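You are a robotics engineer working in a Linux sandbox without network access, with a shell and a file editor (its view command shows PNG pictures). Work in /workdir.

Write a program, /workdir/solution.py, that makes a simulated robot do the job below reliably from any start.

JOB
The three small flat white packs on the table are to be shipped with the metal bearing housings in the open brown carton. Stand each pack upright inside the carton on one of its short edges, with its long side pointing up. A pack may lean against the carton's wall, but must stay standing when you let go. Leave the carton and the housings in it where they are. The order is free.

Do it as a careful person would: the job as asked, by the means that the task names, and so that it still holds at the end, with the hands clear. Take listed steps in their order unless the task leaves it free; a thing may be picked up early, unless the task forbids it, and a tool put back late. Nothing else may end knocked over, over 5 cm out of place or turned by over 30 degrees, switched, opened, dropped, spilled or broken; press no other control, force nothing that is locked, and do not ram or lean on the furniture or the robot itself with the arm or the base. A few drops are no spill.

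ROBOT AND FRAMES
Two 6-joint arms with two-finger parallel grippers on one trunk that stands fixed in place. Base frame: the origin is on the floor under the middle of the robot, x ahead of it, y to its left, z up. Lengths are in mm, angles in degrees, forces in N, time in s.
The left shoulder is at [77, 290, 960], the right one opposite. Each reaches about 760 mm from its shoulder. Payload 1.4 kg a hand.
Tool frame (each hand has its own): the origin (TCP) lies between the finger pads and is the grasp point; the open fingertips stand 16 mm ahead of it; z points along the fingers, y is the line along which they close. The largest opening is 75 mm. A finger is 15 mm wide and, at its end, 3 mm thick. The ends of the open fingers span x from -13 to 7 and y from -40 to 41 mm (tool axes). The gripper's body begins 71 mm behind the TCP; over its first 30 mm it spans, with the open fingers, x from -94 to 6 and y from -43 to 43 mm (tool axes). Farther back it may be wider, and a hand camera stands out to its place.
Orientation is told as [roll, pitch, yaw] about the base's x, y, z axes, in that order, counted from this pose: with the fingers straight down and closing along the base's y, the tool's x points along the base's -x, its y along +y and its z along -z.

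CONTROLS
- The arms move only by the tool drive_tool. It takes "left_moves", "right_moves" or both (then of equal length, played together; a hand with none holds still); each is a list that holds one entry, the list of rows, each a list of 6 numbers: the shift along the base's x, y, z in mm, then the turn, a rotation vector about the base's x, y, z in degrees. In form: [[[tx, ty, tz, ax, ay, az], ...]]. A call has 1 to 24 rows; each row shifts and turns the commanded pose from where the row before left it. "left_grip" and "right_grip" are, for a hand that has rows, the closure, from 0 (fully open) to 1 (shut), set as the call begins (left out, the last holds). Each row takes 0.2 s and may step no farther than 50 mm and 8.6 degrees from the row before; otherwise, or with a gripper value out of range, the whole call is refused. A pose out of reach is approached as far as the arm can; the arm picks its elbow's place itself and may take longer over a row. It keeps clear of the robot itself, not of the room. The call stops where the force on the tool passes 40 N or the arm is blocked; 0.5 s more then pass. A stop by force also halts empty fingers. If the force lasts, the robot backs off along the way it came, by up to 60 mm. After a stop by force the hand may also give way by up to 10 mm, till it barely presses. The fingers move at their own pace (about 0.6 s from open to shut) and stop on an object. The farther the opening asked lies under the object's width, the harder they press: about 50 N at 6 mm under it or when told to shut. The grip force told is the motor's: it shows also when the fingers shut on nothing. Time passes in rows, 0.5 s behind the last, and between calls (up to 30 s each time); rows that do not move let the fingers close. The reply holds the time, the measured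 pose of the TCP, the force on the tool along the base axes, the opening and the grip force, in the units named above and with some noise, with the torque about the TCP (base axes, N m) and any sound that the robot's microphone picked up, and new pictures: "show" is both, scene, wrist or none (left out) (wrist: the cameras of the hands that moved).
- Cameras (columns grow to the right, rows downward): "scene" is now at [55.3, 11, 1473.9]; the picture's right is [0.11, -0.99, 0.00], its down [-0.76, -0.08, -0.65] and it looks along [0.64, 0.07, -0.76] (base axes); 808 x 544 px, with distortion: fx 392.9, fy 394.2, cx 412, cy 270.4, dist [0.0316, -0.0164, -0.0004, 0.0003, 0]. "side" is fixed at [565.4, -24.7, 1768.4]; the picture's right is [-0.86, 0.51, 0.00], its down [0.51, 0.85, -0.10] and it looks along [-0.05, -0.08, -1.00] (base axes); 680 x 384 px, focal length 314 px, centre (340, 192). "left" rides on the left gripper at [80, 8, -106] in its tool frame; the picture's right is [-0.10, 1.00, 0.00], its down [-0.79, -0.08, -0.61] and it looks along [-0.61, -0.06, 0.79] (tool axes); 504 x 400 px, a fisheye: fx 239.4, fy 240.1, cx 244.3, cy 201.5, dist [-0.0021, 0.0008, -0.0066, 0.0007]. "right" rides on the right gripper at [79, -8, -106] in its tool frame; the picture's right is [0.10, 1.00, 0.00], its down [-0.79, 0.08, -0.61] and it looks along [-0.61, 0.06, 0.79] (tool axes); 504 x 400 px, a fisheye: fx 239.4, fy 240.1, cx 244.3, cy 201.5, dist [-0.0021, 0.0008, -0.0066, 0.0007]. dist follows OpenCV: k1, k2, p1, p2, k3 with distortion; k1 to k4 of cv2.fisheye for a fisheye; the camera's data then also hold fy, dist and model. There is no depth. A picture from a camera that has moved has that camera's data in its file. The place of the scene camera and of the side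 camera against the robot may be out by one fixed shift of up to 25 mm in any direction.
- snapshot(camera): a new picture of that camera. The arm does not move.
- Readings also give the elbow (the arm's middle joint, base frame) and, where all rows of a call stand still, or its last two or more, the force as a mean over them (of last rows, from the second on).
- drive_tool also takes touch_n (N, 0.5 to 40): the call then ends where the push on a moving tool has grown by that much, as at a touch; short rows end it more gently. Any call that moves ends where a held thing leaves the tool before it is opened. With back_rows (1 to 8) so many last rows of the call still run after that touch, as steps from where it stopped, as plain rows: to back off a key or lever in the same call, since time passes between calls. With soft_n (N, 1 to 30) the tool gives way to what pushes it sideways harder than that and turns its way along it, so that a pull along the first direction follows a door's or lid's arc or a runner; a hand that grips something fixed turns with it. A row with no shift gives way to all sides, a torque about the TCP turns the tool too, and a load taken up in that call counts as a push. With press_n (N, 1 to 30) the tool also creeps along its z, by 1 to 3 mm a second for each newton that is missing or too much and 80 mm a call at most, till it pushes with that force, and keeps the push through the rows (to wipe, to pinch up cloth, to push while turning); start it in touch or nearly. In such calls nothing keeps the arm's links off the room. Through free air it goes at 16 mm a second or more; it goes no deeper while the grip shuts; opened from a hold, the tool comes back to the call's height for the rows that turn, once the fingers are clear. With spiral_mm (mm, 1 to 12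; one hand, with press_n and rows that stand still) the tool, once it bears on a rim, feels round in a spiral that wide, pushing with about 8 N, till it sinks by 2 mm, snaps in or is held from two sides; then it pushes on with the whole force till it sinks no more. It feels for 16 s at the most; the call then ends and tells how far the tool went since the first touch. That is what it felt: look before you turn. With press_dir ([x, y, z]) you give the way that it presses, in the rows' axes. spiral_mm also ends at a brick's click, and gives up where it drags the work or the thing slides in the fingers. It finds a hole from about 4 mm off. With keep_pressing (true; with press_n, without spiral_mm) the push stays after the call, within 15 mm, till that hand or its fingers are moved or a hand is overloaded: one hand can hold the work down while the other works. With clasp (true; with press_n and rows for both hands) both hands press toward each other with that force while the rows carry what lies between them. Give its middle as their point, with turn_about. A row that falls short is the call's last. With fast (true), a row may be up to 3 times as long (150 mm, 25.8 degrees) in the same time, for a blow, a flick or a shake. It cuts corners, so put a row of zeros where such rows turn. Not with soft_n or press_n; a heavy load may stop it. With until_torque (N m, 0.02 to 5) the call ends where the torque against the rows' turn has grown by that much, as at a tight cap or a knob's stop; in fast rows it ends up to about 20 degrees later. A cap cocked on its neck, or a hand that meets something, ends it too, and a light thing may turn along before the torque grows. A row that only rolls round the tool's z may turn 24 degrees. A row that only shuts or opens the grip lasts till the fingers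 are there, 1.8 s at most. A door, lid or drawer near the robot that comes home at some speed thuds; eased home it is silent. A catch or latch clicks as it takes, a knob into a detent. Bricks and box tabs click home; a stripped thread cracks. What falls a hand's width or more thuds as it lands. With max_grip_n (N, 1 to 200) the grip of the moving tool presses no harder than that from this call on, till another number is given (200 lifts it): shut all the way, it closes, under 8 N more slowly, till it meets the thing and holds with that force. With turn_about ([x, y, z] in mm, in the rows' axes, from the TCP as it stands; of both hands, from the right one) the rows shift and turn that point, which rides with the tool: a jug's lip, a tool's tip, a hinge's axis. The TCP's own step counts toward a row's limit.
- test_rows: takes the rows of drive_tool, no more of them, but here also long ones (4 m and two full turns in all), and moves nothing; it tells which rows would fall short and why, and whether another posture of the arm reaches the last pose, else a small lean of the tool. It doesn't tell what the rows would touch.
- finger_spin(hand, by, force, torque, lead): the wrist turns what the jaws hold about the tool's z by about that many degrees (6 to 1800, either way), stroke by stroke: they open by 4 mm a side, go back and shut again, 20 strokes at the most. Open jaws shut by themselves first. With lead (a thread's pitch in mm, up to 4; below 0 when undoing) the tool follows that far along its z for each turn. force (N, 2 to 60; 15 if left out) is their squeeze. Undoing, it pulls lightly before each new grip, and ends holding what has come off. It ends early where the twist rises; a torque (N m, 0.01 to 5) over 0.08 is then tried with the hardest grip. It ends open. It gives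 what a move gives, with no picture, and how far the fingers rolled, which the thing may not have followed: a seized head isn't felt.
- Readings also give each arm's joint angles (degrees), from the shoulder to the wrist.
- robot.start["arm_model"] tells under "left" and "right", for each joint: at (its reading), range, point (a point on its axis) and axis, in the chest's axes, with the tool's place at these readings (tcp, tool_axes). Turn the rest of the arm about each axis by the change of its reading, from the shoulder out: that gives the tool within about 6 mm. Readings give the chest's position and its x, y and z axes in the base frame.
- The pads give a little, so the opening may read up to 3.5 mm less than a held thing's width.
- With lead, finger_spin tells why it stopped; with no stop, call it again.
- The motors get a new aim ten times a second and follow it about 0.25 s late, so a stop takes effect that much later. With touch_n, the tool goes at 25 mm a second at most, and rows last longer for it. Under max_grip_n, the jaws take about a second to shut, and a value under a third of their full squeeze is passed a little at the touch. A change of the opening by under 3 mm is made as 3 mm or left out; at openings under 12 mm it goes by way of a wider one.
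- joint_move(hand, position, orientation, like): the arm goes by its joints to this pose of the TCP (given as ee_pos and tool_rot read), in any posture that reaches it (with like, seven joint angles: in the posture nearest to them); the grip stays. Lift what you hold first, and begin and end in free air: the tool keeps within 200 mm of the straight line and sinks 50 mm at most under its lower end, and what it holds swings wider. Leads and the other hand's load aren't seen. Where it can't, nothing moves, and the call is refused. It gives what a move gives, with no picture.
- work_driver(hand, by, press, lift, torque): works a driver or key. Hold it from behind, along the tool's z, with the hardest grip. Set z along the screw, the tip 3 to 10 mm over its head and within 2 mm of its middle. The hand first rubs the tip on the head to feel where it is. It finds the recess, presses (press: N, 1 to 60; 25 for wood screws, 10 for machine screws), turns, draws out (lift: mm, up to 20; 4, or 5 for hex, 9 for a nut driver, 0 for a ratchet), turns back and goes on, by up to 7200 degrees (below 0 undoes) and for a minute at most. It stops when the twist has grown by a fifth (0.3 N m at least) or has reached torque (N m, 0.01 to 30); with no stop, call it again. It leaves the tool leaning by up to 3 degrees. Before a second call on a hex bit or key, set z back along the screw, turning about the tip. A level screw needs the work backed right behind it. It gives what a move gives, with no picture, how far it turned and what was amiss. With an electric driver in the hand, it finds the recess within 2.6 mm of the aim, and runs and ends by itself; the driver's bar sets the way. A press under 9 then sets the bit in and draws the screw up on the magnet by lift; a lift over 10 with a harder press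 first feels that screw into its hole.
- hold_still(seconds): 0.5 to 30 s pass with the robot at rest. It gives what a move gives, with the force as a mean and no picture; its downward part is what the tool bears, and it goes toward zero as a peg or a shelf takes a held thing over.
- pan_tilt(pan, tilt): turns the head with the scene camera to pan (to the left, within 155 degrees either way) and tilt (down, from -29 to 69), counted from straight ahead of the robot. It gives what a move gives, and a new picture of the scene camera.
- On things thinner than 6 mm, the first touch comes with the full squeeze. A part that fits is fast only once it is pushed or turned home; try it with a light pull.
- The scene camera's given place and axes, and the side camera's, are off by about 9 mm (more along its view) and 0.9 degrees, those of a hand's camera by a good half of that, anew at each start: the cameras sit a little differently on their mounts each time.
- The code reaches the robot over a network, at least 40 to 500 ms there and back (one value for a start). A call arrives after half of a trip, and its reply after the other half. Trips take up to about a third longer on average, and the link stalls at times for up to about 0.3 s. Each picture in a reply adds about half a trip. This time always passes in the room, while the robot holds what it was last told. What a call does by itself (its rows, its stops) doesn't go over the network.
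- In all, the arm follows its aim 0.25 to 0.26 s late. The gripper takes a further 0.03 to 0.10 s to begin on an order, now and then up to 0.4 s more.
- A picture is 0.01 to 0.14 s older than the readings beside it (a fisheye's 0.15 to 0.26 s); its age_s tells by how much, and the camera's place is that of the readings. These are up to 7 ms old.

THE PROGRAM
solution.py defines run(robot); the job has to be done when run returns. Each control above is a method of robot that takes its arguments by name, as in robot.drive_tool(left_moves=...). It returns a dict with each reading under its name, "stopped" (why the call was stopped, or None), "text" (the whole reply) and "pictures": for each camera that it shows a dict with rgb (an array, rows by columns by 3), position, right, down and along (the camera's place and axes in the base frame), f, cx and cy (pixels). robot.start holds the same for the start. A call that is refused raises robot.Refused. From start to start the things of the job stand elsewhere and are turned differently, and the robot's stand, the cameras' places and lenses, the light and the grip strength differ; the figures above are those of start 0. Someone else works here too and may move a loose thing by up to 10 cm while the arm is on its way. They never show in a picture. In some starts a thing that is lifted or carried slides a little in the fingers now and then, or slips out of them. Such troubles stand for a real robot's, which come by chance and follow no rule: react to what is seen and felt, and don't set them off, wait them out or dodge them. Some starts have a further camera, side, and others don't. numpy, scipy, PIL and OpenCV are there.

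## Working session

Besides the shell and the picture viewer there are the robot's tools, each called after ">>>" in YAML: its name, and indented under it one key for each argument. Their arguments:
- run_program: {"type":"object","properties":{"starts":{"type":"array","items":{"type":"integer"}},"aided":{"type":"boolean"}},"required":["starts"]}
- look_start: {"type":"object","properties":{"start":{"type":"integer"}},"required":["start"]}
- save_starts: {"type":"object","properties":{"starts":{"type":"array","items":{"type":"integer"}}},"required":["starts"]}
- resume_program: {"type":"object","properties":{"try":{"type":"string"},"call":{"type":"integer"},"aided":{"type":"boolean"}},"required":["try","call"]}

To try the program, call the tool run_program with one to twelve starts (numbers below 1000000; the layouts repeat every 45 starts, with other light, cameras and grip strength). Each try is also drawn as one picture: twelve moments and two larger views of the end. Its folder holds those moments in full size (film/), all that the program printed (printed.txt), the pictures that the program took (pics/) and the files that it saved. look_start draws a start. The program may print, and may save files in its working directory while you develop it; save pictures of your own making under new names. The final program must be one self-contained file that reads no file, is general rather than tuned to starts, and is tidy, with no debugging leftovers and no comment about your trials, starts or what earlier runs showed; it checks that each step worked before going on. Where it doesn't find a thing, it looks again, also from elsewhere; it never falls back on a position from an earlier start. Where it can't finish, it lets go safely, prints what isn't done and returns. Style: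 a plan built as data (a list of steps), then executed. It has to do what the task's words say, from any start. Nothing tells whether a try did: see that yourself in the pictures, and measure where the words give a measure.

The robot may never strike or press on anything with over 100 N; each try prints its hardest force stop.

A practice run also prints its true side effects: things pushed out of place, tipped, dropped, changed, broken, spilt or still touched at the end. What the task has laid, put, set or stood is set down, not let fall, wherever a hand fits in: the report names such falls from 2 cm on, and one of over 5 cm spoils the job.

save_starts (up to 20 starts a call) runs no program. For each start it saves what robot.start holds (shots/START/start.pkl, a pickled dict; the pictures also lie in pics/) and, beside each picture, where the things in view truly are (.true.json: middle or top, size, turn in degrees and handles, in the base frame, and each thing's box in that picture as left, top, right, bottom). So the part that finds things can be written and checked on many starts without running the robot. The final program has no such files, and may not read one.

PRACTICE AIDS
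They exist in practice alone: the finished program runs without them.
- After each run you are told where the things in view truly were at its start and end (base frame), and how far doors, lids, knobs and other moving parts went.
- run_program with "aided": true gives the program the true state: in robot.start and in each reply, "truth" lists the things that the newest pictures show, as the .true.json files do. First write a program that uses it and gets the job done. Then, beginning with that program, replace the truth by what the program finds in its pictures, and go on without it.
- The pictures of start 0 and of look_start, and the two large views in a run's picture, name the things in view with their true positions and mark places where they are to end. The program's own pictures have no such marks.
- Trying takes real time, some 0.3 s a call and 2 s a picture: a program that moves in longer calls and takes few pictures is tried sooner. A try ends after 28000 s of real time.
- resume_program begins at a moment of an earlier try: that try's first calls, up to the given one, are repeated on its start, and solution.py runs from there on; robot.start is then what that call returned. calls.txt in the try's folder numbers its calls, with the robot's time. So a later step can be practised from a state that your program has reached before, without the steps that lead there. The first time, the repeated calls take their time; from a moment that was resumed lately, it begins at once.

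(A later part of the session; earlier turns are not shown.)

```bash
cd /workdir && ls && wc -l lib/*.py && cat mk.sh && cat lib/a_geom.py lib/b_cam.py
```

```text
dev.py
ed.py
exp
feas.py
g1.py
g2.py
g3.py
gam.py
kin0.py
layouts.py
lg.sh
lib
lib_v1
lib_v2
mk.sh
mont.py
pics
runs
shots
showlog.py
sl.py
solution.py
src
start0
summ.py
summ.txt
summ2.py
t1.py
t10.py
t11.py
t12.py
t13.py
t14.py
t15.py
t16.py
t17.py
t18.py
t19.py
t2.py
t20.py
t21.py
t22.py
t23.py
t24.py
t25.py
t26.py
t27.py
t28.py
t29.py
t3.py
t30.py
t31.py
t4.py
t4b.py
t5.py
t6.py
t7.py
t8.py
t9.py
t_card.py
t_ik.py
v
  141 lib/a_geom.py
  157 lib/b_cam.py
  179 lib/c_find.py
   54 lib/d_belief.py
  175 lib/e_arm.py
  144 lib/f_see.py
   83 lib/g_room.py
  295 lib/h_plan.py
  380 lib/i_job.py
  115 lib/j_run.py
 1723 total
#!/bin/bash
cd /workdir; if [ "$1" = final ]; then cat lib/[a-j]_*.py > solution.py; else cat lib/[a-j]_*.py exp/k2.py > solution.py; fi; python -c "import ast;ast.parse(open('solution.py').read())"; wc -l solution.py
import collections
import contextlib
import functools
import itertools
import math
import types

import cv2
import numpy as np
from scipy.spatial.transform import Rotation

# ----------------------------------------------------------------------------- the things (mm)

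TABLE = 750.0                            # height of the table top
PACK = np.array([70.0, 50.0, 16.0])      # a white card on top of a clear blister
CARTON = np.array([224.0, 144.0, 112.0])
RIM = TABLE + CARTON[2]
FLOOR = TABLE + 3.0                      # the carton's floor
WALL = 3.0
HOUSING = np.array([50.0, 40.0, 20.0])
PLATE = 11.0                             # height of a housing's base plate over the table

# ----------------------------------------------------------------------------- poses (4 x 4)

X, Y, Z = np.eye(3)


def unit(v):
    return v / np.maximum(np.linalg.norm(v, axis=-1, keepdims=True), 1e-9)


def shift(v):
    v = np.asarray(v, float)
    pose = np.tile(np.eye(4), v.shape[:-1] + (1, 1))
    pose[..., :3, 3] = v
    return pose


def turn(axis, degrees=1.0):
    v = np.radians(np.asarray(degrees, float))[..., None] * np.asarray(axis, float)
    angle = np.linalg.norm(v, axis=-1)[..., None, None]
    cross = np.zeros(v.shape[:-1] + (4, 4))
    cross[..., [2, 0, 1], [1, 2, 0]], cross[..., [1, 2, 0], [2, 0, 1]] = v, -v
    return np.eye(4) + np.sinc(angle / np.pi) * cross + np.sinc(angle / 2 / np.pi) ** 2 / 2 * cross @ cross


def vector(x, y, z):
    return np.stack(np.broadcast_arrays(x, y, z), -1)


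def place(pose):
    return pose[..., :3, 3]


def distance(a, b):
    return np.linalg.norm(place(a) - place(b), axis=-1)


def heading(pose):
    return math.degrees(math.atan2(pose[1, 0], pose[0, 0]))


def carry(pose, points):
    return np.asarray(points, float) @ np.swapaxes(pose[..., :3, :3], -1, -2) + pose[..., None, :3, 3]


def step_between(a, b):
    """Shift and rotation vector, in the base's axes, that lead from pose a to pose b."""
    return np.r_[place(b) - place(a), np.degrees(Rotation.from_matrix(b[:3, :3] @ a[:3, :3].T).as_rotvec())]


def stepped(pose, step):
    out = turn(step[3:]) @ pose
    out[:3, 3] = place(pose) + step[:3]
    return out


def with_slope(function, x, among=None):
    """A function's value at x and its derivatives there."""
    value = function(x)
    slope = np.zeros((len(value), len(x)))
    for i in range(len(x)) if among is None else among:
        slope[:, i] = (function(x + 0.02 * (np.arange(len(x)) == i)) - value) / 0.02
    return value, slope


def on_table(x, y, yaw, height=0.0):
    return shift(vector(x, y, TABLE + height)) @ turn(Z, yaw)


inv = np.linalg.inv
DOWN = turn(Y, 180)

# ----------------------------------------------------------------------------- the arms' reach

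SIDE = {"left": 1.0, "right": -1.0}
OTHER = {"left": "right", "right": "left"}
UPPER_ARM, FOREARM, FOREARM_BEND = 264.0, math.hypot(245.0, 60.0), math.degrees(math.atan2(60.0, 245.0))
LIMITS = np.array([[-148, -88, 29, -88, 2, -118], [173, 118, 175, 88, 178, 118]])


def shoulder(hand):
    return np.array([60.0, 300.0 * SIDE[hand], 960.0])


def joints(hand, pose):
    """The six joint angles for tool poses; for a pose that is too far, those of the stretched arm."""
    x, z = pose[..., :3, 0], pose[..., :3, 2]
    wrist = place(pose) - 166.3 * z - 44.0 * x - shoulder(hand)
    swing = np.arctan2(wrist[..., 1], wrist[..., 0])
    c, s = np.cos(swing), np.sin(swing)
    lean = np.arcsin(np.clip(z[..., 1] * c - z[..., 0] * s, -1, 1))
    pitch = np.arctan2(z[..., 0] * c + z[..., 1] * s, -z[..., 2])
    x_out, x_side = x[..., 0] * c + x[..., 1] * s, x[..., 1] * c - x[..., 0] * s
    roll = np.arctan2((x_out * np.sin(pitch) - x[..., 2] * np.cos(pitch)) * np.sin(lean) - x_side * np.cos(lean),
                      -x_out * np.cos(pitch) - x[..., 2] * np.sin(pitch))
    out = np.hypot(wrist[..., 0], wrist[..., 1]) - 20.0 - 74.0 * np.sin(pitch)
    up = wrist[..., 2] + 74.0 * np.cos(pitch)
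    span = np.hypot(out, up)
    bend = np.arccos(np.clip((span ** 2 - UPPER_ARM ** 2 - FOREARM ** 2) / (2 * UPPER_ARM * FOREARM), -1, 1))
    q2 = np.degrees(np.arctan2(out, up) - np.arctan2(FOREARM * np.sin(bend), UPPER_ARM + FOREARM * np.cos(bend)))
    q3 = np.degrees(bend) + FOREARM_BEND
    swing, lean, pitch, roll = np.degrees([swing, lean, pitch, roll])
    side = SIDE[hand]
    return np.stack([-side * swing, q2, q3, 180.0 - pitch - q2 - q3, 90 + side * lean, side * roll], -1)


def bearing(hand, pose):
    """The direction in which a place lies from the shoulder."""
    way = place(pose) - shoulder(hand)
    return np.degrees(np.arctan2(way[..., 1], way[..., 0]))


def tool_pose(hand, q):
    """The tool's pose for joint angles."""
    q1, q2, q3, q4, q5, q6 = np.moveaxis(np.asarray(q, float), -1, 0)
    side = SIDE[hand]
    return (shift(shoulder(hand)) @ turn(Z, -side * q1) @ shift(20 * X) @ turn(Y, q2) @ shift(UPPER_ARM * Z)
            @ turn(Y, q3) @ shift([-60, 0, 245]) @ turn(Y, q4) @ shift(74 * Z) @ turn(X, side * (90 - q5))
            @ turn(Z, -side * q6) @ shift([44, 0, 166.3]))


# ----------------------------------------------------------------------------- pictures

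EDGE_NOISE = 1.5                         # pixels; neighbouring dots of an edge err together


class View:
    """A picture with its lens and the pose that its camera reports."""

    def __init__(self, picture):
        self.rgb = picture["rgb"].astype(np.float32)
        u, _, vt = np.linalg.svd(np.column_stack([picture["right"], picture["down"], picture["along"]]))
        self.pose = shift(picture["position"])
        self.pose[:3, :3] = u @ vt
        self.focal = np.array([picture["f"], picture.get("fy", picture["f"])], float)
        self.centre = np.array([picture["cx"], picture["cy"]], float)
        self.dist = np.array(picture.get("dist", np.zeros(5)), float)
        self.fisheye = picture.get("model") == "fisheye"
        self.clear = np.ones(self.rgb.shape[:2], np.uint8)
        if self.fisheye:
            rows, columns = np.indices(self.clear.shape)
            self.clear[np.hypot(columns - self.centre[0], rows - self.centre[1]) > 1.03 * self.focal[0]] = 0
        self.clear[:2], self.clear[-2:], self.clear[:, :2], self.clear[:, -2:] = 0, 0, 0, 0
        soft = cv2.GaussianBlur(self.rgb, (0, 0), 0.7)
        self.white = soft.min(2)
        brown = 25 * (np.log(soft[..., 0] + 8) - 1.3 * np.log(soft[..., 2] + 8))
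        self.brown = np.minimum(brown, np.percentile(brown[self.clear > 0], 25) + 18, dtype=np.float32)
        self.card_layers = (self.white ** 3 / 255 ** 2, self.white)
        self.carton_layers = (self.brown, 0.25 * soft[..., 0] - soft[..., 2])

    def pixels(self, points):
        """Where points given in the camera's own frame show in the picture."""
        k, flat, depth = self.dist, points[..., :2], points[..., 2:]
        if self.fisheye:
            r = np.linalg.norm(flat, axis=-1, keepdims=True) + 1e-9
            t = np.arctan2(r, depth)
            return flat / r * t * np.polyval([k[3], k[2], k[1], k[0], 1], t * t) * self.focal + self.centre
        x, y = np.moveaxis(np.clip(flat / np.maximum(depth, 1.0), -2, 2), -1, 0)
        r2 = x * x + y * y
        gain = np.polyval([k[4], k[1], k[0], 1], r2)
        return np.stack([x * gain + 2 * k[2] * x * y + k[3] * (r2 + 2 * x * x),
                         y * gain + 2 * k[3] * x * y + k[2] * (r2 + 2 * y * y)], -1) * self.focal + self.centre

    def project(self, points):
        return self.pixels((np.asarray(points, float) - place(self.pose)) @ self.pose[:3, :3])

    def rays(self, pixels):
        """Unit directions, in the base's axes, in which pixels look."""
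        want = (np.asarray(pixels, float) - self.centre) / self.focal
        m = want.copy()
        for _ in range(6):
            r = np.linalg.norm(m, axis=-1, keepdims=True) + 1e-9
            v = np.concatenate([m * np.sin(r) / r, np.cos(r)] if self.fisheye else [m, np.ones_like(r)], -1)
            m += want - (self.pixels(100 * v) - self.centre) / self.focal
        return unit(v) @ self.pose[:3, :3].T

    def on_level(self, pixels, height):
        v = self.rays(pixels)
        return place(self.pose) + v * ((height - self.pose[2, 3]) / np.minimum(v[..., 2:], -1e-3))

    def hide(self, points, margin=4):
        """Takes what a convex body covers out of the usable part of the picture."""
        ahead = points[unit(points - place(self.pose)) @ self.pose[:3, 2] > 0.3]
        if len(ahead):
            hull = cv2.convexHull(np.round(self.project(ahead)).astype(np.int32))
            cv2.fillConvexPoly(self.clear, hull, 0)
            cv2.polylines(self.clear, [hull], True, 0, 2 * margin + 1)


def sample(image, pixels, how=cv2.INTER_LINEAR):
    flat = np.asarray(pixels, np.float32).reshape(-1, 2)
    padded = np.resize(flat, (len(flat) // 1000 + 1, 1000, 2))
    values = cv2.remap(image, padded[..., 0], padded[..., 1], how, borderMode=cv2.BORDER_CONSTANT)
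    return values.ravel()[:len(flat)].reshape(np.shape(pixels)[:-1])


def dotted(lines, spacing, inset=2.0):
    """Points along lines, each with the line's direction and the way out of the body that it bounds."""
    dots = []
    for a, b, outward in lines:
        length = np.linalg.norm(b - a)
        dots += [(a + (b - a) * s / length, (b - a) / length, outward)
                 for s in np.linspace(inset, length - inset, max(2, int(length / spacing)))]
    return np.moveaxis(np.array(dots), 1, 0)


def card_edges(spacing=3.0):
    half, top = PACK / 2, PACK[2] / 2 * Z
    return dotted([(top + s * half * a - half * b, top + s * half * a + half * b, s * a)
                   for a, b in ((X, Y), (Y, X)) for s in (1, -1)], spacing)


def box_outline(half, eye, spacing):
    """The edges that bound a box about the origin as it is seen from the eye."""
    lines = []
    for (a, b, c), s, t in itertools.product(((X, Y, Z), (Y, Z, X), (Z, X, Y)), (1, -1), (1, -1)):
        sees_a, sees_b = s * eye @ a > half @ a, t * eye @ b > half @ b
        if sees_a != sees_b:
            middle = half * (s * a + t * b)
            lines.append((middle - half * c, middle + half * c, t * b if sees_a else s * a))
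    return dotted(lines, spacing)


def edge_pixels(view, poses, edges):
    """For poses in the camera's frame: where a body's edge dots show, and the ways along and out of the edges."""
    points, along, outward = edges
    at = view.pixels(carry(poses, points))
    tangent = unit(view.pixels(carry(poses, points + along)) - at)
    normal = tangent[..., ::-1] * [1, -1]
    return at, tangent, normal * np.sign(((view.pixels(carry(poses, points + outward)) - at) * normal).sum(-1))[..., None]


def edge_contrast(view, poses, edges):
    """How clearly, from -1 to 1, a light body at each of the poses stands out along its edges."""
    at, _, normal = edge_pixels(view, inv(view.pose) @ poses, edges)
    light = np.log(view.white + 10)
    fall = sample(light, at - 1.5 * normal) - sample(light, at + 1.5 * normal)
    return (np.tanh(4 * fall) * sample(view.clear, at, cv2.INTER_NEAREST)).mean(-1)


Fit = collections.namedtuple("Fit", "pose miss share")


def fit_edges(view, layers, edges, guess, doubt, reaches):
    """Moves a body's pose, in the camera's frame, till its edges lie where the picture falls off outward.

    The first of `layers` picks the edge and the second places it. `doubt` is the covariance of the
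    step from `guess` to the true pose. The result holds the pose, a function that weighs any pose
    against the edges found, and the share of the outline that fits."""
    points = edges[0]
    dots, firmness, step = np.arange(len(points)), inv(doubt), np.zeros(6)
    for far in reaches:
        at, tangent, normal = edge_pixels(view, stepped(guess, step), edges)
        offsets = np.arange(-far - 1, far + 1.01, 0.5)
        line = at[:, None] + offsets[:, None] * normal[:, None]
        profiles = [sum(sample(layer, line + k * tangent[:, None]) for k in (-1, 0, 1)) / 3 for layer in layers]
        merit, fall = [profile[:, :-2] - profile[:, 2:] for profile in profiles]
        usable = sample(view.clear, line, cv2.INTER_NEAREST) > 0
        i = (merit * usable[:, :-2] * usable[:, 2:])[:, 1:-1].argmax(1) + 1
        for way in (1, 1, 1, -1, -1):
            i = np.clip(i + way * (fall[dots, i + way] > fall[dots, i]), 1, fall.shape[1] - 2)
        before, peak, after = fall[dots, i - 1], fall[dots, i], fall[dots, i + 1]
        found = offsets[i + 1] + np.clip((before - after) / np.minimum(before - 2 * peak + after, -1e-3), -2, 2) / 4
        visible = usable[:, len(offsets) // 2]
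        good = visible & usable[dots, i] & usable[dots, i + 2] & (peak > 2.0)

        def miss(pose):
            return ((view.pixels(carry(pose, points)) - at) * normal).sum(1) - found

        for _ in range(4):
            r, slope = with_slope(lambda s: miss(stepped(guess, s)), step)
            weight = good / (1 + (r / max(0.6, far / 5)) ** 2) / EDGE_NOISE ** 2
            step = step - np.linalg.solve(slope.T * weight @ slope + firmness, slope.T * weight @ r + firmness @ step)
    pose = stepped(guess, step)
    fits = good & (abs(miss(pose)) < 1.3)
    return Fit(pose, lambda pose: miss(pose) * fits / EDGE_NOISE, fits.sum() / max(visible.sum(), 0.3 * len(dots)))
```

```bash
cd /workdir && cat lib/c_find.py lib/d_belief.py
```

```text
# ----------------------------------------------------------------------------- finding the things


def finger_points(opening, side):
    """Corners of one finger in the tool's frame."""
    corners = [(7, 0, 16), (7, 3, 16), (-8, 0, 16), (-8, 3, 16), (7, 0, -64), (7, 25, -47), (7, 25, -64),
               (-62, 0, -36), (-93, 0, -47), (-93, 25, -47), (-93, 25, -64), (-93, 0, -64)]
    return (np.array(corners, float) + opening / 2 * Y) * [1, side, 1]


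def filled(points, steps=5):
    """The points with further ones between them, so that a lens bends their hull."""
    share = np.linspace(0, 1, steps)[:, None, None, None]
    return (points[:, None] * share + points[None] * (1 - share)).reshape(-1, 3)


def box_corners(half):
    return np.array(list(itertools.product((-1, 1), repeat=3))) * half


def hide_gripper(view, tool, opening):
    for side in (1, -1):
        view.hide(carry(tool, filled(finger_points(opening, side))))
    view.hide(carry(tool, filled(box_corners([50, 55, 35]) + [-44, 0, -81])))


def carton_middle(carton):
    return carton @ shift(CARTON[2] / 2 * Z)


def carton_outline(view, carton, spacing):
    return box_outline(CARTON / 2, place(inv(carton_middle(carton)) @ view.pose), spacing)


def search_carton(view, near, radius, yaws, step=7.0):
    """The pose within `radius` of `near` at which the carton's outline fits the picture best."""
    grid = np.arange(-radius, radius + 1, step)
    moves = np.array([(x, y, 0) for x in grid for y in grid if math.hypot(x, y) <= radius])
    best = (-np.inf, None)
    for yaw in yaws:
        guess = on_table(*near[:2], yaw)
        points, _, outward = carton_outline(view, guess, 14.0)
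        at = carry(carton_middle(guess), points)[None] + moves[:, None]
        across = step * outward @ guess[:3, :3].T
        inside, outside = view.project(at - across), view.project(at + across)
        usable = sample(view.clear, inside, cv2.INTER_NEAREST) * sample(view.clear, outside, cv2.INTER_NEAREST)
        contrast = np.clip(sample(view.brown, inside) - sample(view.brown, outside), -20, 20)
        score = (contrast * usable).sum(1) / np.maximum(usable.sum(1), 0.6 * len(points))
        if score.max() > best[0]:
            best = (score.max(), shift(moves[score.argmax()]) @ guess)
    return best


def find_fingertip(view, behind, tool, opening, side):
    """A fingertip's place in the tool's frame and the pixel at which it shows, or None.

    `behind` is the same view with the fingers out of the way."""
    wedge = (np.array([(7, 0, 16), (7, 2.5, 16), (-8, 0, 16), (-30, 0, -6), (7, 10, -12)]) + opening / 2 * Y)
    wedge[:, 1] *= side
    at = view.project(carry(tool, wedge))
    size, search = 23, 24
    column, row = np.round(at[0]).astype(int) - [size // 2, size // 3]
    shape = np.zeros((8 * size, 8 * size), np.float32)
    cv2.fillConvexPoly(shape, cv2.convexHull(np.round((at - [column, row] + 0.5) * 8).astype(np.int32)), 1.0)
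    shape = cv2.GaussianBlur(cv2.resize(shape, (size, size), interpolation=cv2.INTER_AREA), (0, 0), 1.0)
    window = np.s_[row - search:row + search + size, column - search:column + search + size]
    cover = np.clip(3.0 * (behind.white[window] - view.white[window]) / (behind.white[window] + 15), 0, 1)
    match = cv2.resize(cv2.matchTemplate(cover, shape, cv2.TM_CCOEFF_NORMED), None, fx=5, fy=5,
                       interpolation=cv2.INTER_CUBIC)
    _, quality, _, best = cv2.minMaxLoc(match)
    return (wedge[0], at[0] + (np.array(best) - 2) / 5 - search) if quality > 0.75 else None


def find_cards(view):
    """Poses of the packs that lie flat in a picture, the likeliest first."""
    found = []
    for level in range(235, 55, -12):
        bright = ((view.white > level) & (view.clear > 0)).astype(np.uint8)
        for contour in cv2.findContours(bright, cv2.RETR_LIST, cv2.CHAIN_APPROX_NONE)[0]:
            if not 80 < cv2.contourArea(contour) < 40000 or view.rays(contour[::8, 0])[:, 2].max() > -0.15:
                continue
            rim = view.on_level(contour[:, 0], TABLE + PACK[2])[:, :2].astype(np.float32)
            middle, sides, yaw = cv2.minAreaRect(rim)
            error = max(*abs(np.sort(sides) / PACK[1::-1] - 1), 1 - cv2.contourArea(rim) / max(np.prod(sides), 1))
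            if error < 0.24:
                found.append((error, on_table(*middle, yaw + 90 * (sides[0] < sides[1]), PACK[2] / 2)))
    cards = []
    for _, card in sorted(found, key=lambda f: f[0]):
        if all(distance(card, other) > 35 for other in cards):
            cards.append(card)
    return cards



def blobs(mask, least):
    """The outlines of a mask's patches, the largest first."""
    mask = cv2.morphologyEx(mask.astype(np.uint8), cv2.MORPH_CLOSE, np.ones((5, 5), np.uint8))
    contours = cv2.findContours(mask, cv2.RETR_EXTERNAL, cv2.CHAIN_APPROX_NONE)[0]
    return [c[:, 0] for c in sorted(contours, key=cv2.contourArea, reverse=True) if cv2.contourArea(c) > least]


def within_reach(point):
    return point[0] > 120 and math.hypot(*point[:2]) < 950


def find_carton(view):
    """The carton's pose, from the brown patch that its outline fits best, or None."""
    red, green, blue = np.moveaxis(cv2.GaussianBlur(view.rgb, (0, 0), 1.2), -1, 0)
    brown = (red > 1.15 * green + 2) & (green > 1.2 * blue + 1) & (red < 3 * green)
    middles = [view.on_level(cv2.minAreaRect(blob)[0], TABLE + CARTON[2] / 2) for blob in blobs(brown, 200)]
    found = [search_carton(view, middle, 84, np.arange(0, 180, 6)) for middle in middles[:4] if within_reach(middle)]
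    score, carton = max(found, key=lambda f: f[0], default=(0, None))
    return carton if score > 5 else None


def find_rolls(view):
    """Places and radii of the yellow rolls of tape."""
    red, green, blue = np.moveaxis(view.rgb, -1, 0)
    yellow = (np.minimum(red, green) - blue > 35) & (green > 2 * blue) & (red < 1.5 * green) & (view.clear > 0)
    circles = [cv2.minAreaRect(view.on_level(blob, TABLE + 30)[:, :2].astype(np.float32)) for blob in blobs(yellow, 150)]
    return [(middle, np.clip(min(sides) / 2, 48, 70)) for middle, sides, _ in circles if within_reach(middle)]


def find_housings(view, carton):
    """Middles, in the carton's frame, of the housings whose plates show against its dark floor."""
    half = (CARTON[:2] / 2 - WALL).astype(int)
    points = vector(*np.mgrid[-half[0]:half[0] + 1, -half[1]:half[1] + 1], PLATE)
    light = np.log(sample(cv2.GaussianBlur(view.rgb.mean(2), (0, 0), 0.7), view.project(carry(carton, points))) + 5)
    shown = shows(view, view.pose, carton, carry(carton, points.reshape(-1, 3))).reshape(light.shape)
    x, y = abs(np.mgrid[-30:31, -25:26]) - HOUSING[:2, None, None] / 2
    inner, outer = [((low < np.maximum(x, y)) & (np.maximum(x, y) <= high)) * 1.0 for low, high in ((-5, -1), (0, 4))]

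    def ring_sum(image, ring):
        return cv2.filter2D(image * 1.0, -1, ring, borderType=cv2.BORDER_CONSTANT) / ring.sum()

    seen = [ring_sum(shown, ring) for ring in (inner, outer)]
    score = ring_sum(light * shown, inner) / (seen[0] + 1e-6) - ring_sum(light * shown, outer) / (seen[1] + 1e-6)
    score *= np.minimum(*seen) > 0.7
    peaks = (score > 0.3) & (score >= cv2.dilate(score, np.ones((71, 61), np.uint8)))
    return list(points[peaks][:, :2])


def shows(view, cameras, carton, points):
    """Which points show from each camera pose: clear of the gripper, and not behind the carton's walls."""
    pixels = view.pixels(carry(inv(cameras), points))
    points, eye = carry(inv(carton), points), place(inv(carton) @ cameras)[..., None, :]
    at_rim = points + (eye - points) * (CARTON[2] - points[:, 2:]) / (eye[..., 2:] - points[:, 2:])
    inside = [(abs(p[..., :2]) < CARTON[:2] / 2 - WALL + 0.5).all(-1) for p in (points, at_rim)]
    return (sample(view.clear, pixels, cv2.INTER_NEAREST) > 0) & (inside[0] == inside[1])


class Table:
    """The table top: what lies between the things on it, and the even patch of that tint around them."""

    def __init__(self, view, things):
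        self.outline = np.zeros((0, 2), np.float32)
        self.include(things)
        points = vector(*np.mgrid[100:950:5, -850:750:5], TABLE)
        pixels = view.project(points)
        soft = np.log(cv2.GaussianBlur(view.rgb, (0, 0), 0.8) + 10)
        light, tint = sample(soft[..., 1], pixels), sample(soft[..., 1] - soft[..., 2], pixels)
        even = cv2.morphologyEx(light, cv2.MORPH_GRADIENT, np.ones((3, 3), np.uint8)) < 0.11
        even &= sample(view.clear, pixels, cv2.INTER_NEAREST) > 0
        near = even & (self.margin(shift(points)) > 0)
        tint = cv2.blur(tint, (3, 3))
        even &= abs(tint - np.median(tint[near] if near.any() else 0)) < 0.04
        patches = cv2.connectedComponents(cv2.erode(even.astype(np.uint8), np.ones((3, 3), np.uint8)))[1]
        touching = np.nonzero(np.bincount(patches[near], minlength=1)[1:] > 25)[0] + 1
        self.include(points[np.isin(patches, touching)])

    def include(self, points):
        """Adds points that are known to be on the table, and all between them."""
        self.outline = cv2.convexHull(np.vstack([self.outline, np.asarray(points)[:, :2]]).astype(np.float32))[:, 0]

    def margin(self, poses):
        """How far places lie within the table's edge."""
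        inward = unit(np.roll(self.outline, -1, 0) - self.outline)[:, ::-1] * [-1, 1]
        return ((place(poses)[..., None, :2] - self.outline) * inward).sum(-1).min(-1)

# ----------------------------------------------------------------------------- what is known, and how well

WOBBLE = np.array([1.5, 1.5, 1.5, 0.3, 0.3, 0.3])
MID_POSTURE = np.array([25.0, 35.0, 70.0, 40.0, 90.0, 0.0])


class Belief:
    """A Kalman filter over the errors of both arms and their cameras and the places of things on the table."""

    def __init__(self):
        self.mean, self.cover, self.slots = np.zeros(0), np.zeros((0, 0)), {}

    def start(self, name, value, spread):
        if name not in self.slots:
            self.slots[name] = len(self.mean) + np.arange(len(spread))
            self.mean, self.cover = np.pad(self.mean, (0, len(spread))), np.pad(self.cover, (0, len(spread)))
        self.fade(name, 0.0, spread)
        self.mean[self.slots[name]] = value

    def fade(self, name, keep, spread):
        i = self.slots[name]
        self.mean[i] *= keep
        self.cover[i] *= keep
        self.cover[:, i] *= keep
        self.cover[i, i] += (1 - keep ** 2) * np.square(spread)

    def loosen(self, name, spread):
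        self.cover[self.slots[name], self.slots[name]] += np.square(spread)

    def of(self, name, state=None):
        return (self.mean if state is None else state)[self.slots[name]]

    def among(self, names):
        return np.concatenate([self.slots[name] for name in names])

    def doubt(self, pose_of, names):
        """A pose that follows from the state, with its covariance."""
        pose = pose_of(self.mean)
        slope = with_slope(lambda state: step_between(pose, pose_of(state)), self.mean, self.among(names))[1]
        return pose, slope @ self.cover @ slope.T

    def observe(self, miss, names, limit=np.inf):
        """Takes in residuals of unit noise, unless they would strain the state by more than `limit`."""
        state, firmness = self.mean, inv(self.cover)
        for _ in range(3):
            r, slope = with_slope(miss, state, self.among(names))
            cover = inv(firmness + slope.T @ slope)
            state = state - cover @ (slope.T @ r + firmness @ (state - self.mean))
        if (state - self.mean) @ firmness @ (state - self.mean) > limit:
            return False
        self.mean, self.cover = state, (cover + cover.T) / 2
        return True
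```

```bash
cd /workdir && cat lib/e_arm.py lib/f_see.py lib/g_room.py
```

```text
# ----------------------------------------------------------------------------- the arms and the head

STICTION = np.array([0.24, 0.5, 0.36, 0.34, 0.36, 0.3])   # degrees by which a joint stays behind its command


class Trouble(Exception):
    """A step did not go as it should."""


def row_share(step):
    """How many full rows a step takes."""
    return max(np.linalg.norm(step[:3]) / 48, np.linalg.norm(step[3:]) / 8.3)


class Arm:
    """Moves one hand. Poses are true ones, save for `read` and `aim`, which are in the motors' terms."""

    def __init__(self, robot, hand, belief):
        self.robot, self.hand, self.belief = robot, hand, belief
        self.take(robot.start)
        self.aim = self.read
        self.held = None                 # the held pack's pose in the tool's frame
        self.squeeze = 200.0             # the hardest that the fingers may press
        self.way_out = []                # poses that lead back into free air
        self.setbacks = []               # tool poses at which a step has failed
        self.oriented = self.knows_tips = False
        self.view = View(robot.start["pictures"][hand])
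        self.lens = inv(self.read) @ self.view.pose
        self.errors = [(hand, name) for name in ("offsets", "gains", "wobble", "mount")]
        for name, spread in zip(self.errors, ([2.5] * 6, [0.015] * 6, WOBBLE, [4.5] * 3 + [0.5] * 3)):
            belief.start(name, 0.0, spread)

    def take(self, reply):
        self.read = shift(reply[self.hand + "_ee_pos"])
        self.read[:3, :3] = Rotation.from_euler("xyz", reply[self.hand + "_tool_rot"], degrees=True).as_matrix()
        self.read = self.read @ DOWN
        self.opening = reply[self.hand + "_gripper_width"]
        self.force = np.array(reply[self.hand + "_contact_force"])
        self.reply = reply

    def fail(self, how, pose=None):
        """Notes the pose as one to keep away from, and ends the step."""
        self.setbacks.append(self.tool() if pose is None else pose)
        raise Trouble(f"the {self.hand} hand {how}")

    def angles(self, pose):
        return joints(self.hand, pose)

    def joint_errors(self, q, state=None):
        offsets, gains = (self.belief.of(name, state) for name in self.errors[:2])
        return offsets + gains * (q - MID_POSTURE)

    def reach(self, poses):
        """By how many degrees the joints stay within their limits."""
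        q = self.angles(poses)
        q = q - self.joint_errors(q) * (q[..., 2:3] > FOREARM_BEND + 1)
        return np.minimum(q - LIMITS[0], LIMITS[1] - q).min(-1)

    def tool(self, state=None):
        """Where the tool truly is."""
        q = self.angles(self.read)
        told, true = tool_pose(self.hand, [q, q + self.joint_errors(q, state)])
        return stepped(true @ inv(told) @ self.read, self.belief.of(self.errors[2], state))

    def mount(self, state=None):
        """The camera's pose in the tool's frame."""
        return stepped(self.lens, self.belief.of(self.errors[3], state))

    def camera(self, state=None):
        return self.tool(state) @ self.mount(state)

    def angles_for(self, pose):
        """The joints' readings at which the tool is truly at a pose."""
        q = self.angles(stepped(pose, -self.belief.of(self.errors[2])))
        return q - self.joint_errors(q - self.joint_errors(q))

    def drive(self, aims, pace=1.0, rest=1, grip=None):
        """Leads the commanded pose through `aims`."""
        rows = []
        for aim in aims:
            step = step_between(self.aim, aim)
            count = max(1, math.ceil(row_share(step) / pace))
            rows += [(step / count).tolist()] * count
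            self.aim = aim
        rows += [[0.0] * 6] * rest
        options = {"max_grip_n": self.squeeze} | ({} if grip is None else {self.hand + "_grip": grip})
        for i in range(0, len(rows), 24):
            before = self.read
            reply = self.robot.drive_tool(**{self.hand + "_moves": [rows[i:i + 24]]}, **options)
            self.take(reply)
            self.belief.fade(self.errors[2], math.exp(-row_share(step_between(before, self.read)) / 5), WOBBLE)
            cut_short = reply["stopped"] or "out of reach" in reply["text"]
            slipped = self.held is not None and ("left the tool" in reply["text"] or self.opening < PACK[1] - 8)
            if cut_short or slipped:
                self.anchor()
            if slipped:
                self.held = None
                raise Trouble("the pack slipped out of the fingers")
            if reply["stopped"]:
                self.fail(f"was stopped: {reply['stopped']}")
            if cut_short:
                return

    def anchor(self):
        """Sets the commanded pose to the present one."""
        self.aim = self.read
        position, orientation, like = (self.reply[self.hand + key] for key in ("_ee_pos", "_tool_rot", "_joint angles"))
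        with contextlib.suppress(self.robot.Refused):
            self.take(self.robot.joint_move(hand=self.hand, position=position, orientation=orientation, like=like))

    def glide(self, *poses, pace=0.5):
        """Goes straight through the poses, with each joint's command leading it by what it sticks."""
        q = self.angles(self.read)
        lead, aims = self.angles(self.aim) - q, []
        for goal in map(self.angles_for, poses):
            way = np.sign(goal - q) * (abs(goal - q) > 0.04)
            lead = np.where(way == 0, lead, way * np.clip(way * lead, STICTION, 3 * STICTION))
            aims.append(tool_pose(self.hand, goal + lead))
            q = goal
        self.drive(aims, pace)

    def swing(self, *poses):
        """Goes through the poses with all joints turning evenly in between."""
        aims, last, pace = [], self.aim, 1.0 if self.held is None else 0.7
        for goal in map(self.angles_for, poses):
            start = self.angles(last)
            way = tool_pose(self.hand, np.linspace(start, goal + STICTION * np.sign(goal - start), 120))
            for pose, following in zip(way[:-1], way[1:]):
                if row_share(step_between(last, following)) > 0.98 * pace:
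                    aims.append(pose)
                    last = pose
            last = way[-1]
            aims += [last, last]
        self.drive(aims, rest=0)

    def settle(self, pose, within=1.3, tries=3):
        """Corrects the tool's pose, and tells how far off it stays."""
        for _ in range(tries):
            step = step_between(self.tool(), pose)
            if max(np.linalg.norm(step[:3]), np.linalg.norm(step[3:])) < within:
                break
            self.glide(stepped(self.tool(), 0.85 * step))
        return distance(self.tool(), pose)

    def open_to(self, opening):
        self.held, self.squeeze = None, 200.0
        if abs(opening - self.opening) > 2:
            self.drive([], rest=4, grip=1 - opening / 75)

    def look(self):
        self.view = View(self.robot.snapshot(camera=self.hand)["pictures"][self.hand])
        self.view.pose = self.camera()
        hide_gripper(self.view, self.tool(), self.opening)
        return self.view


class Head:
    """The scene camera, with the error of its given pose."""

    def __init__(self, robot, belief):
        self.robot, self.belief, self.errors, self.held = robot, belief, ["head"], None
        belief.start("head", 0.0, [15.0] * 3 + [0.8] * 3)
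        self.told = View(robot.start["pictures"]["scene"]).pose

    def camera(self, state=None):
        return stepped(self.told, self.belief.of("head", state))

    def look(self, pan=None, tilt=None):
        reply = self.robot.snapshot(camera="scene") if pan is None else self.robot.pan_tilt(pan=pan, tilt=tilt)
        view = View(reply["pictures"]["scene"])
        self.told = view.pose
        view.pose = self.camera()
        return view

# ----------------------------------------------------------------------------- measuring with a hand's camera


def carton_pose(belief, state=None):
    return on_table(*belief.of("carton", state))


def pack_pose(belief, state=None):
    return on_table(*belief.of("pack", state), PACK[2] / 2)


def measure(arm, view, name, body_of, layers, edges, starts, least):
    """Fits a body's edges from each start, and takes the best fit into the belief if it is good enough."""
    def seen(state):
        return inv(arm.camera(state)) @ body_of(state)

    names = arm.errors + [name]
    doubt = arm.belief.doubt(seen, names)[1] + np.diag(np.square([0.5] * 3 + [0.1] * 3))
    fit = max((fit_edges(view, layers, edges, inv(view.pose) @ start, doubt, reaches) for start, reaches in starts),
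              key=lambda fit: fit.share)
    taken = fit.share >= least and arm.belief.observe(lambda state: fit.miss(seen(state)), names, 100)
    view.pose = arm.camera()
    return fit.share if taken else 0.0


def see_carton(arm, view, radius=0.0):
    """Measures the carton's outline, after a search of the given radius for it."""
    if arm.held is not None:
        view.hide(carry(arm.tool() @ arm.held, box_corners(PACK / 2)))
    carton = carton_pose(arm.belief)
    starts = [(carton_middle(carton), (6, 4, 3))]
    if radius:
        yaws = heading(carton) + np.linspace(-1, 1, 9) * radius / 4
        carton = search_carton(view, place(carton), radius, yaws)[1]
        starts = [(carton_middle(carton), reaches) for reaches in ((14, 10, 6, 4, 3), (7, 7, 5, 4, 3))]
    return measure(arm, view, "carton", lambda state: carton_middle(carton_pose(arm.belief, state)),
                   view.carton_layers, carton_outline(view, carton, 5.0), starts, 0.7 if radius else 0.6)


def see_fingertips(arm):
    """Learns where the camera sits against the fingertips, from a picture with them shut and one with them open."""
    arm.open_to(15)
    behind = arm.look()
    arm.open_to(75)
    view = arm.look()
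    found = [find_fingertip(view, behind, arm.tool(), arm.opening, side) for side in (1, -1)]
    if any(tip is None for tip in found):
        return False
    tips, pixels = map(np.array, zip(*found))
    return arm.belief.observe(lambda state: (view.pixels(carry(inv(arm.mount(state)), tips)) - pixels).ravel() / 0.8,
                              arm.errors[3:], 25)


def see_pack(arm, view, radius):
    """Measures the pack that is being worked on; it may have moved by up to `radius`."""
    belief = arm.belief
    pack = pack_pose(belief)
    cards = [card for card in find_cards(view) if distance(card, pack) < radius]
    if cards:
        card = min(cards, key=lambda card: distance(card, pack))
        yaw = heading(pack) + (heading(card) - heading(pack) + 90) % 180 - 90
        if distance(card, pack) > 8 or abs(yaw - heading(pack)) > 8:
            belief.start("pack", [*place(card)[:2], yaw], [20, 20, 10])
    belief.loosen("pack", [0.7, 0.7, 0.7])
    return measure(arm, view, "pack", lambda state: pack_pose(belief, state), view.card_layers, card_edges(),
                   [(pack_pose(belief), (7, 5, 3, 3))], 0.55)


PAD = shift(10 * Z)                      # where the pads pinch the pack, in the tool's frame
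PINCH = np.array([-23.0, 0.0, 3.0])      # and in the pack's own frame, in which x runs on to its foot
HEEL, TOE = shift([35, 0, -8]), shift([35, 0, 8])


def held_at(swing, slide=(0, 0, 0)):
    """A held pack's pose in the tool's frame, with its foot swung that far off the tool's z, away from the camera."""
    return PAD @ turn(Y, -90 - swing) @ shift(slide - PINCH)


def swing_of(held):
    return math.degrees(math.atan2(-held[0, 0], held[2, 0]))


def swung(held, degrees):
    """A held pack's pose in the tool's frame after it has turned between the pads, toward the camera."""
    return PAD @ turn(Y, degrees) @ inv(PAD) @ held


def brass_match(view, packs):
    """How well, from -1 to 1, the picture's yellow matches the two brass parts in a pack's blister."""
    soft = np.log(cv2.GaussianBlur(view.rgb, (0, 0), 0.7) + 8)
    x, y = np.mgrid[-31:32:2, -12:13:4].reshape(2, -1)
    want = np.clip(1.15 - np.hypot((abs(x) - 13.5) / 10, y / 7.8), 0, 0.3)
    seen = sample(soft[..., :2].mean(2) - soft[..., 2], view.project(carry(packs, vector(x, y, -2))))
    return unit(seen - seen.mean(-1, keepdims=True)) @ unit(want - want.mean())


def search(score_of, *grids):
    """The best values on a grid, refined on a finer one about them, and their score."""
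    best = None
    for _ in range(2):
        values = np.array(np.meshgrid(*grids)).reshape(len(grids), -1)
        scores = score_of(*values)
        best = values[:, scores.argmax()]
        grids = [value + (grid[1] - grid[0]) * np.linspace(-2, 2, 5) / 3 for value, grid in zip(best, grids)]
    return best, scores.max()


def see_held(arm, view):
    """The pose in the tool's frame of a pack that hangs with its blister toward the camera, or None."""
    def score_of(swing, along, aside, across):
        packs = arm.tool() @ held_at(swing, vector(along, aside, across))
        surprise = ((swing - swing_of(arm.held)) / 200) ** 2 + (across / 8) ** 2
        return brass_match(view, packs) + 0.25 * edge_contrast(view, packs, edges) - surprise

    edges = card_edges(5.0)
    edges = edges[:, edges[2, :, 0] >= 0]
    (swing, *slide), score = search(score_of, range(-46, 25, 3), range(-9, 21, 2), (-3, 0, 3), (-1.5, 0, 1.5))
    return held_at(swing, slide) if score > 0.6 else None


def wall_frame(carton, wall, along):
    """A place at the inner foot of one of the four walls; x points into the carton."""
    depth = np.where(wall % 2, CARTON[1], CARTON[0]) / 2 - WALL
    return carton @ turn(Z, 90 * wall) @ shift(vector(-depth, along, FLOOR - TABLE))


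def standing_pose(carton, slot, out=4.0):
    """A pack on its short edge, with its top that far off a wall. Its foot is in the narrow gap along the wall."""
    foot = np.minimum(out, 4.0)
    lean = np.degrees(np.arcsin((out - foot) / PACK[0]))
    return wall_frame(carton, slot.wall, slot.along) @ shift(vector(foot + PACK[2], 0, 0)) @ turn(Y, 90 + lean) @ inv(TOE)


def see_standing(view, carton, slot):
    """How far along the wall a pack stands from its slot and how far its top is off the wall, or None."""
    def score_of(aside, out, twist):
        packs = standing_pose(carton, slot, out) @ turn(X, twist) @ shift(vector(0, aside, 0))
        return edge_contrast(view, packs, edges)

    edges = box_outline(PACK / 2, place(inv(standing_pose(carton, slot, 12)) @ view.pose), 3.0)
    edges = edges[:, edges[0, :, 0] < -10]
    (aside, out, _), score = search(score_of, range(-26, 27, 2), range(-6, 45, 2), (-6, 0, 6))
    return (aside, out) if score > 0.8 else None


# ----------------------------------------------------------------------------- room for the hand

Block = collections.namedtuple("Block", "pose half rounding shell", defaults=(0.0, 0.0))


@functools.lru_cache
def hand_spheres(opening):
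    """Centres and radii of spheres that cover the edges of the fingers, the gripper, its camera and the wrist."""
    corners = finger_points(opening, 1)
    edges = {(0, 4): 17, (1, 5): 14, (2, 7): 6, (3, 9): 9, (7, 8): 3, (9, 10): 2, (5, 9): 7, (6, 10): 7, (1, 3): 2}
    finger = np.concatenate([np.linspace(corners[a], corners[b], count) for (a, b), count in edges.items()])
    parts = [(finger, 0), (finger * [1, -1, 1], 0), (np.linspace((-94, -43, -64), (-94, 43, -64), 5), 0),
             (np.array(list(itertools.product((-94, -44, 6), (-43, 0, 43), (-76, -101)))), 0),
             (np.linspace((-44, 0, -100), (-44, 0, -170), 4), 35), (np.linspace((0, 0, -116), (70, 0, -116), 5), 12),
             (np.array([(84, -6, -115), (84, 6, -115)]), 16), (np.array([(-44, 0, -205), (-44, 0, -240)]), 42)]
    return np.concatenate([p for p, _ in parts]), np.concatenate([np.full(len(p), float(r)) for p, r in parts])


def gap(poses, points, block):
    """Distance from a block of points that ride on the poses. A block may be rounded, or a shell with no top."""
    x, y, z = np.moveaxis(abs(carry(inv(block.pose) @ poses, points)) - block.half, -1, 0)
    flat = np.hypot(np.maximum(x, 0), np.maximum(y, 0)) + np.minimum(np.maximum(x, y), 0) - block.rounding
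    if block.shell:
        flat = abs(flat + block.shell / 2) - block.shell / 2
    return np.hypot(np.maximum(flat, 0), np.maximum(z, 0)) + np.minimum(np.maximum(flat, z), 0)


def room(tools, opening, blocks):
    """The least distance between the hand and the blocks, for each tool pose."""
    centres, radii = hand_spheres(round(opening))
    return np.min([(gap(tools, centres, block) - radii).min(-1) for block in blocks], axis=0)


PACK_POINTS = np.array(list(itertools.product(np.linspace(-1, 1, 7), (-1, 0, 1), (-1, 1)))) * PACK / 2


def pack_room(packs, blocks):
    return np.min([gap(packs, PACK_POINTS, block).min(-1) for block in blocks], axis=0)


def pack_block(pack):
    return Block(pack, PACK / 2)


def carton_block(carton, shell=0.0):
    return Block(carton_middle(carton), CARTON / 2, 0.0, shell)


TABLE_BLOCK = Block(shift([0, 0, TABLE / 2]), np.array([2000, 2000, TABLE / 2]))
TRUNK = [Block(shift(800 * Z), np.array([170, 560, 72])), Block(shift(1100 * Z), 400 * Z, 60),
         *(Block(shift(shoulder(hand)), 80 * Z, 75) for hand in SIDE)]


class Choices(types.SimpleNamespace):
    """Candidates for a move: one array for each of its measures."""

    def __getitem__(self, which):
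        return Choices(**{name: values[which] for name, values in vars(self).items()})

    def __len__(self):
        return len(next(iter(vars(self).values())))

    def times(self, **ranges):
        """Each candidate with every combination of further measures."""
        which, *grids = np.meshgrid(np.arange(len(self)), *ranges.values(), indexing="ij")
        return Choices(**{**vars(self[which.ravel()]), **{name: grid.ravel() for name, grid in zip(ranges, grids)}})

    def cheapest_of(self, group, count=1):
        """The cheapest few in each group."""
        order = np.lexsort((self.cost, group))
        return self[order[np.arange(len(order)) - np.searchsorted(group[order], group[order]) < count]]

    def in_order(self):
        return [types.SimpleNamespace(**vars(self[i])) for i in np.argsort(self.cost)]

    def cheapest(self):
        return self[[self.cost.argmin()]].in_order()[0] if len(self) else None


def choices(**ranges):
    return Choices(cost=np.zeros(1)).times(**ranges)
```

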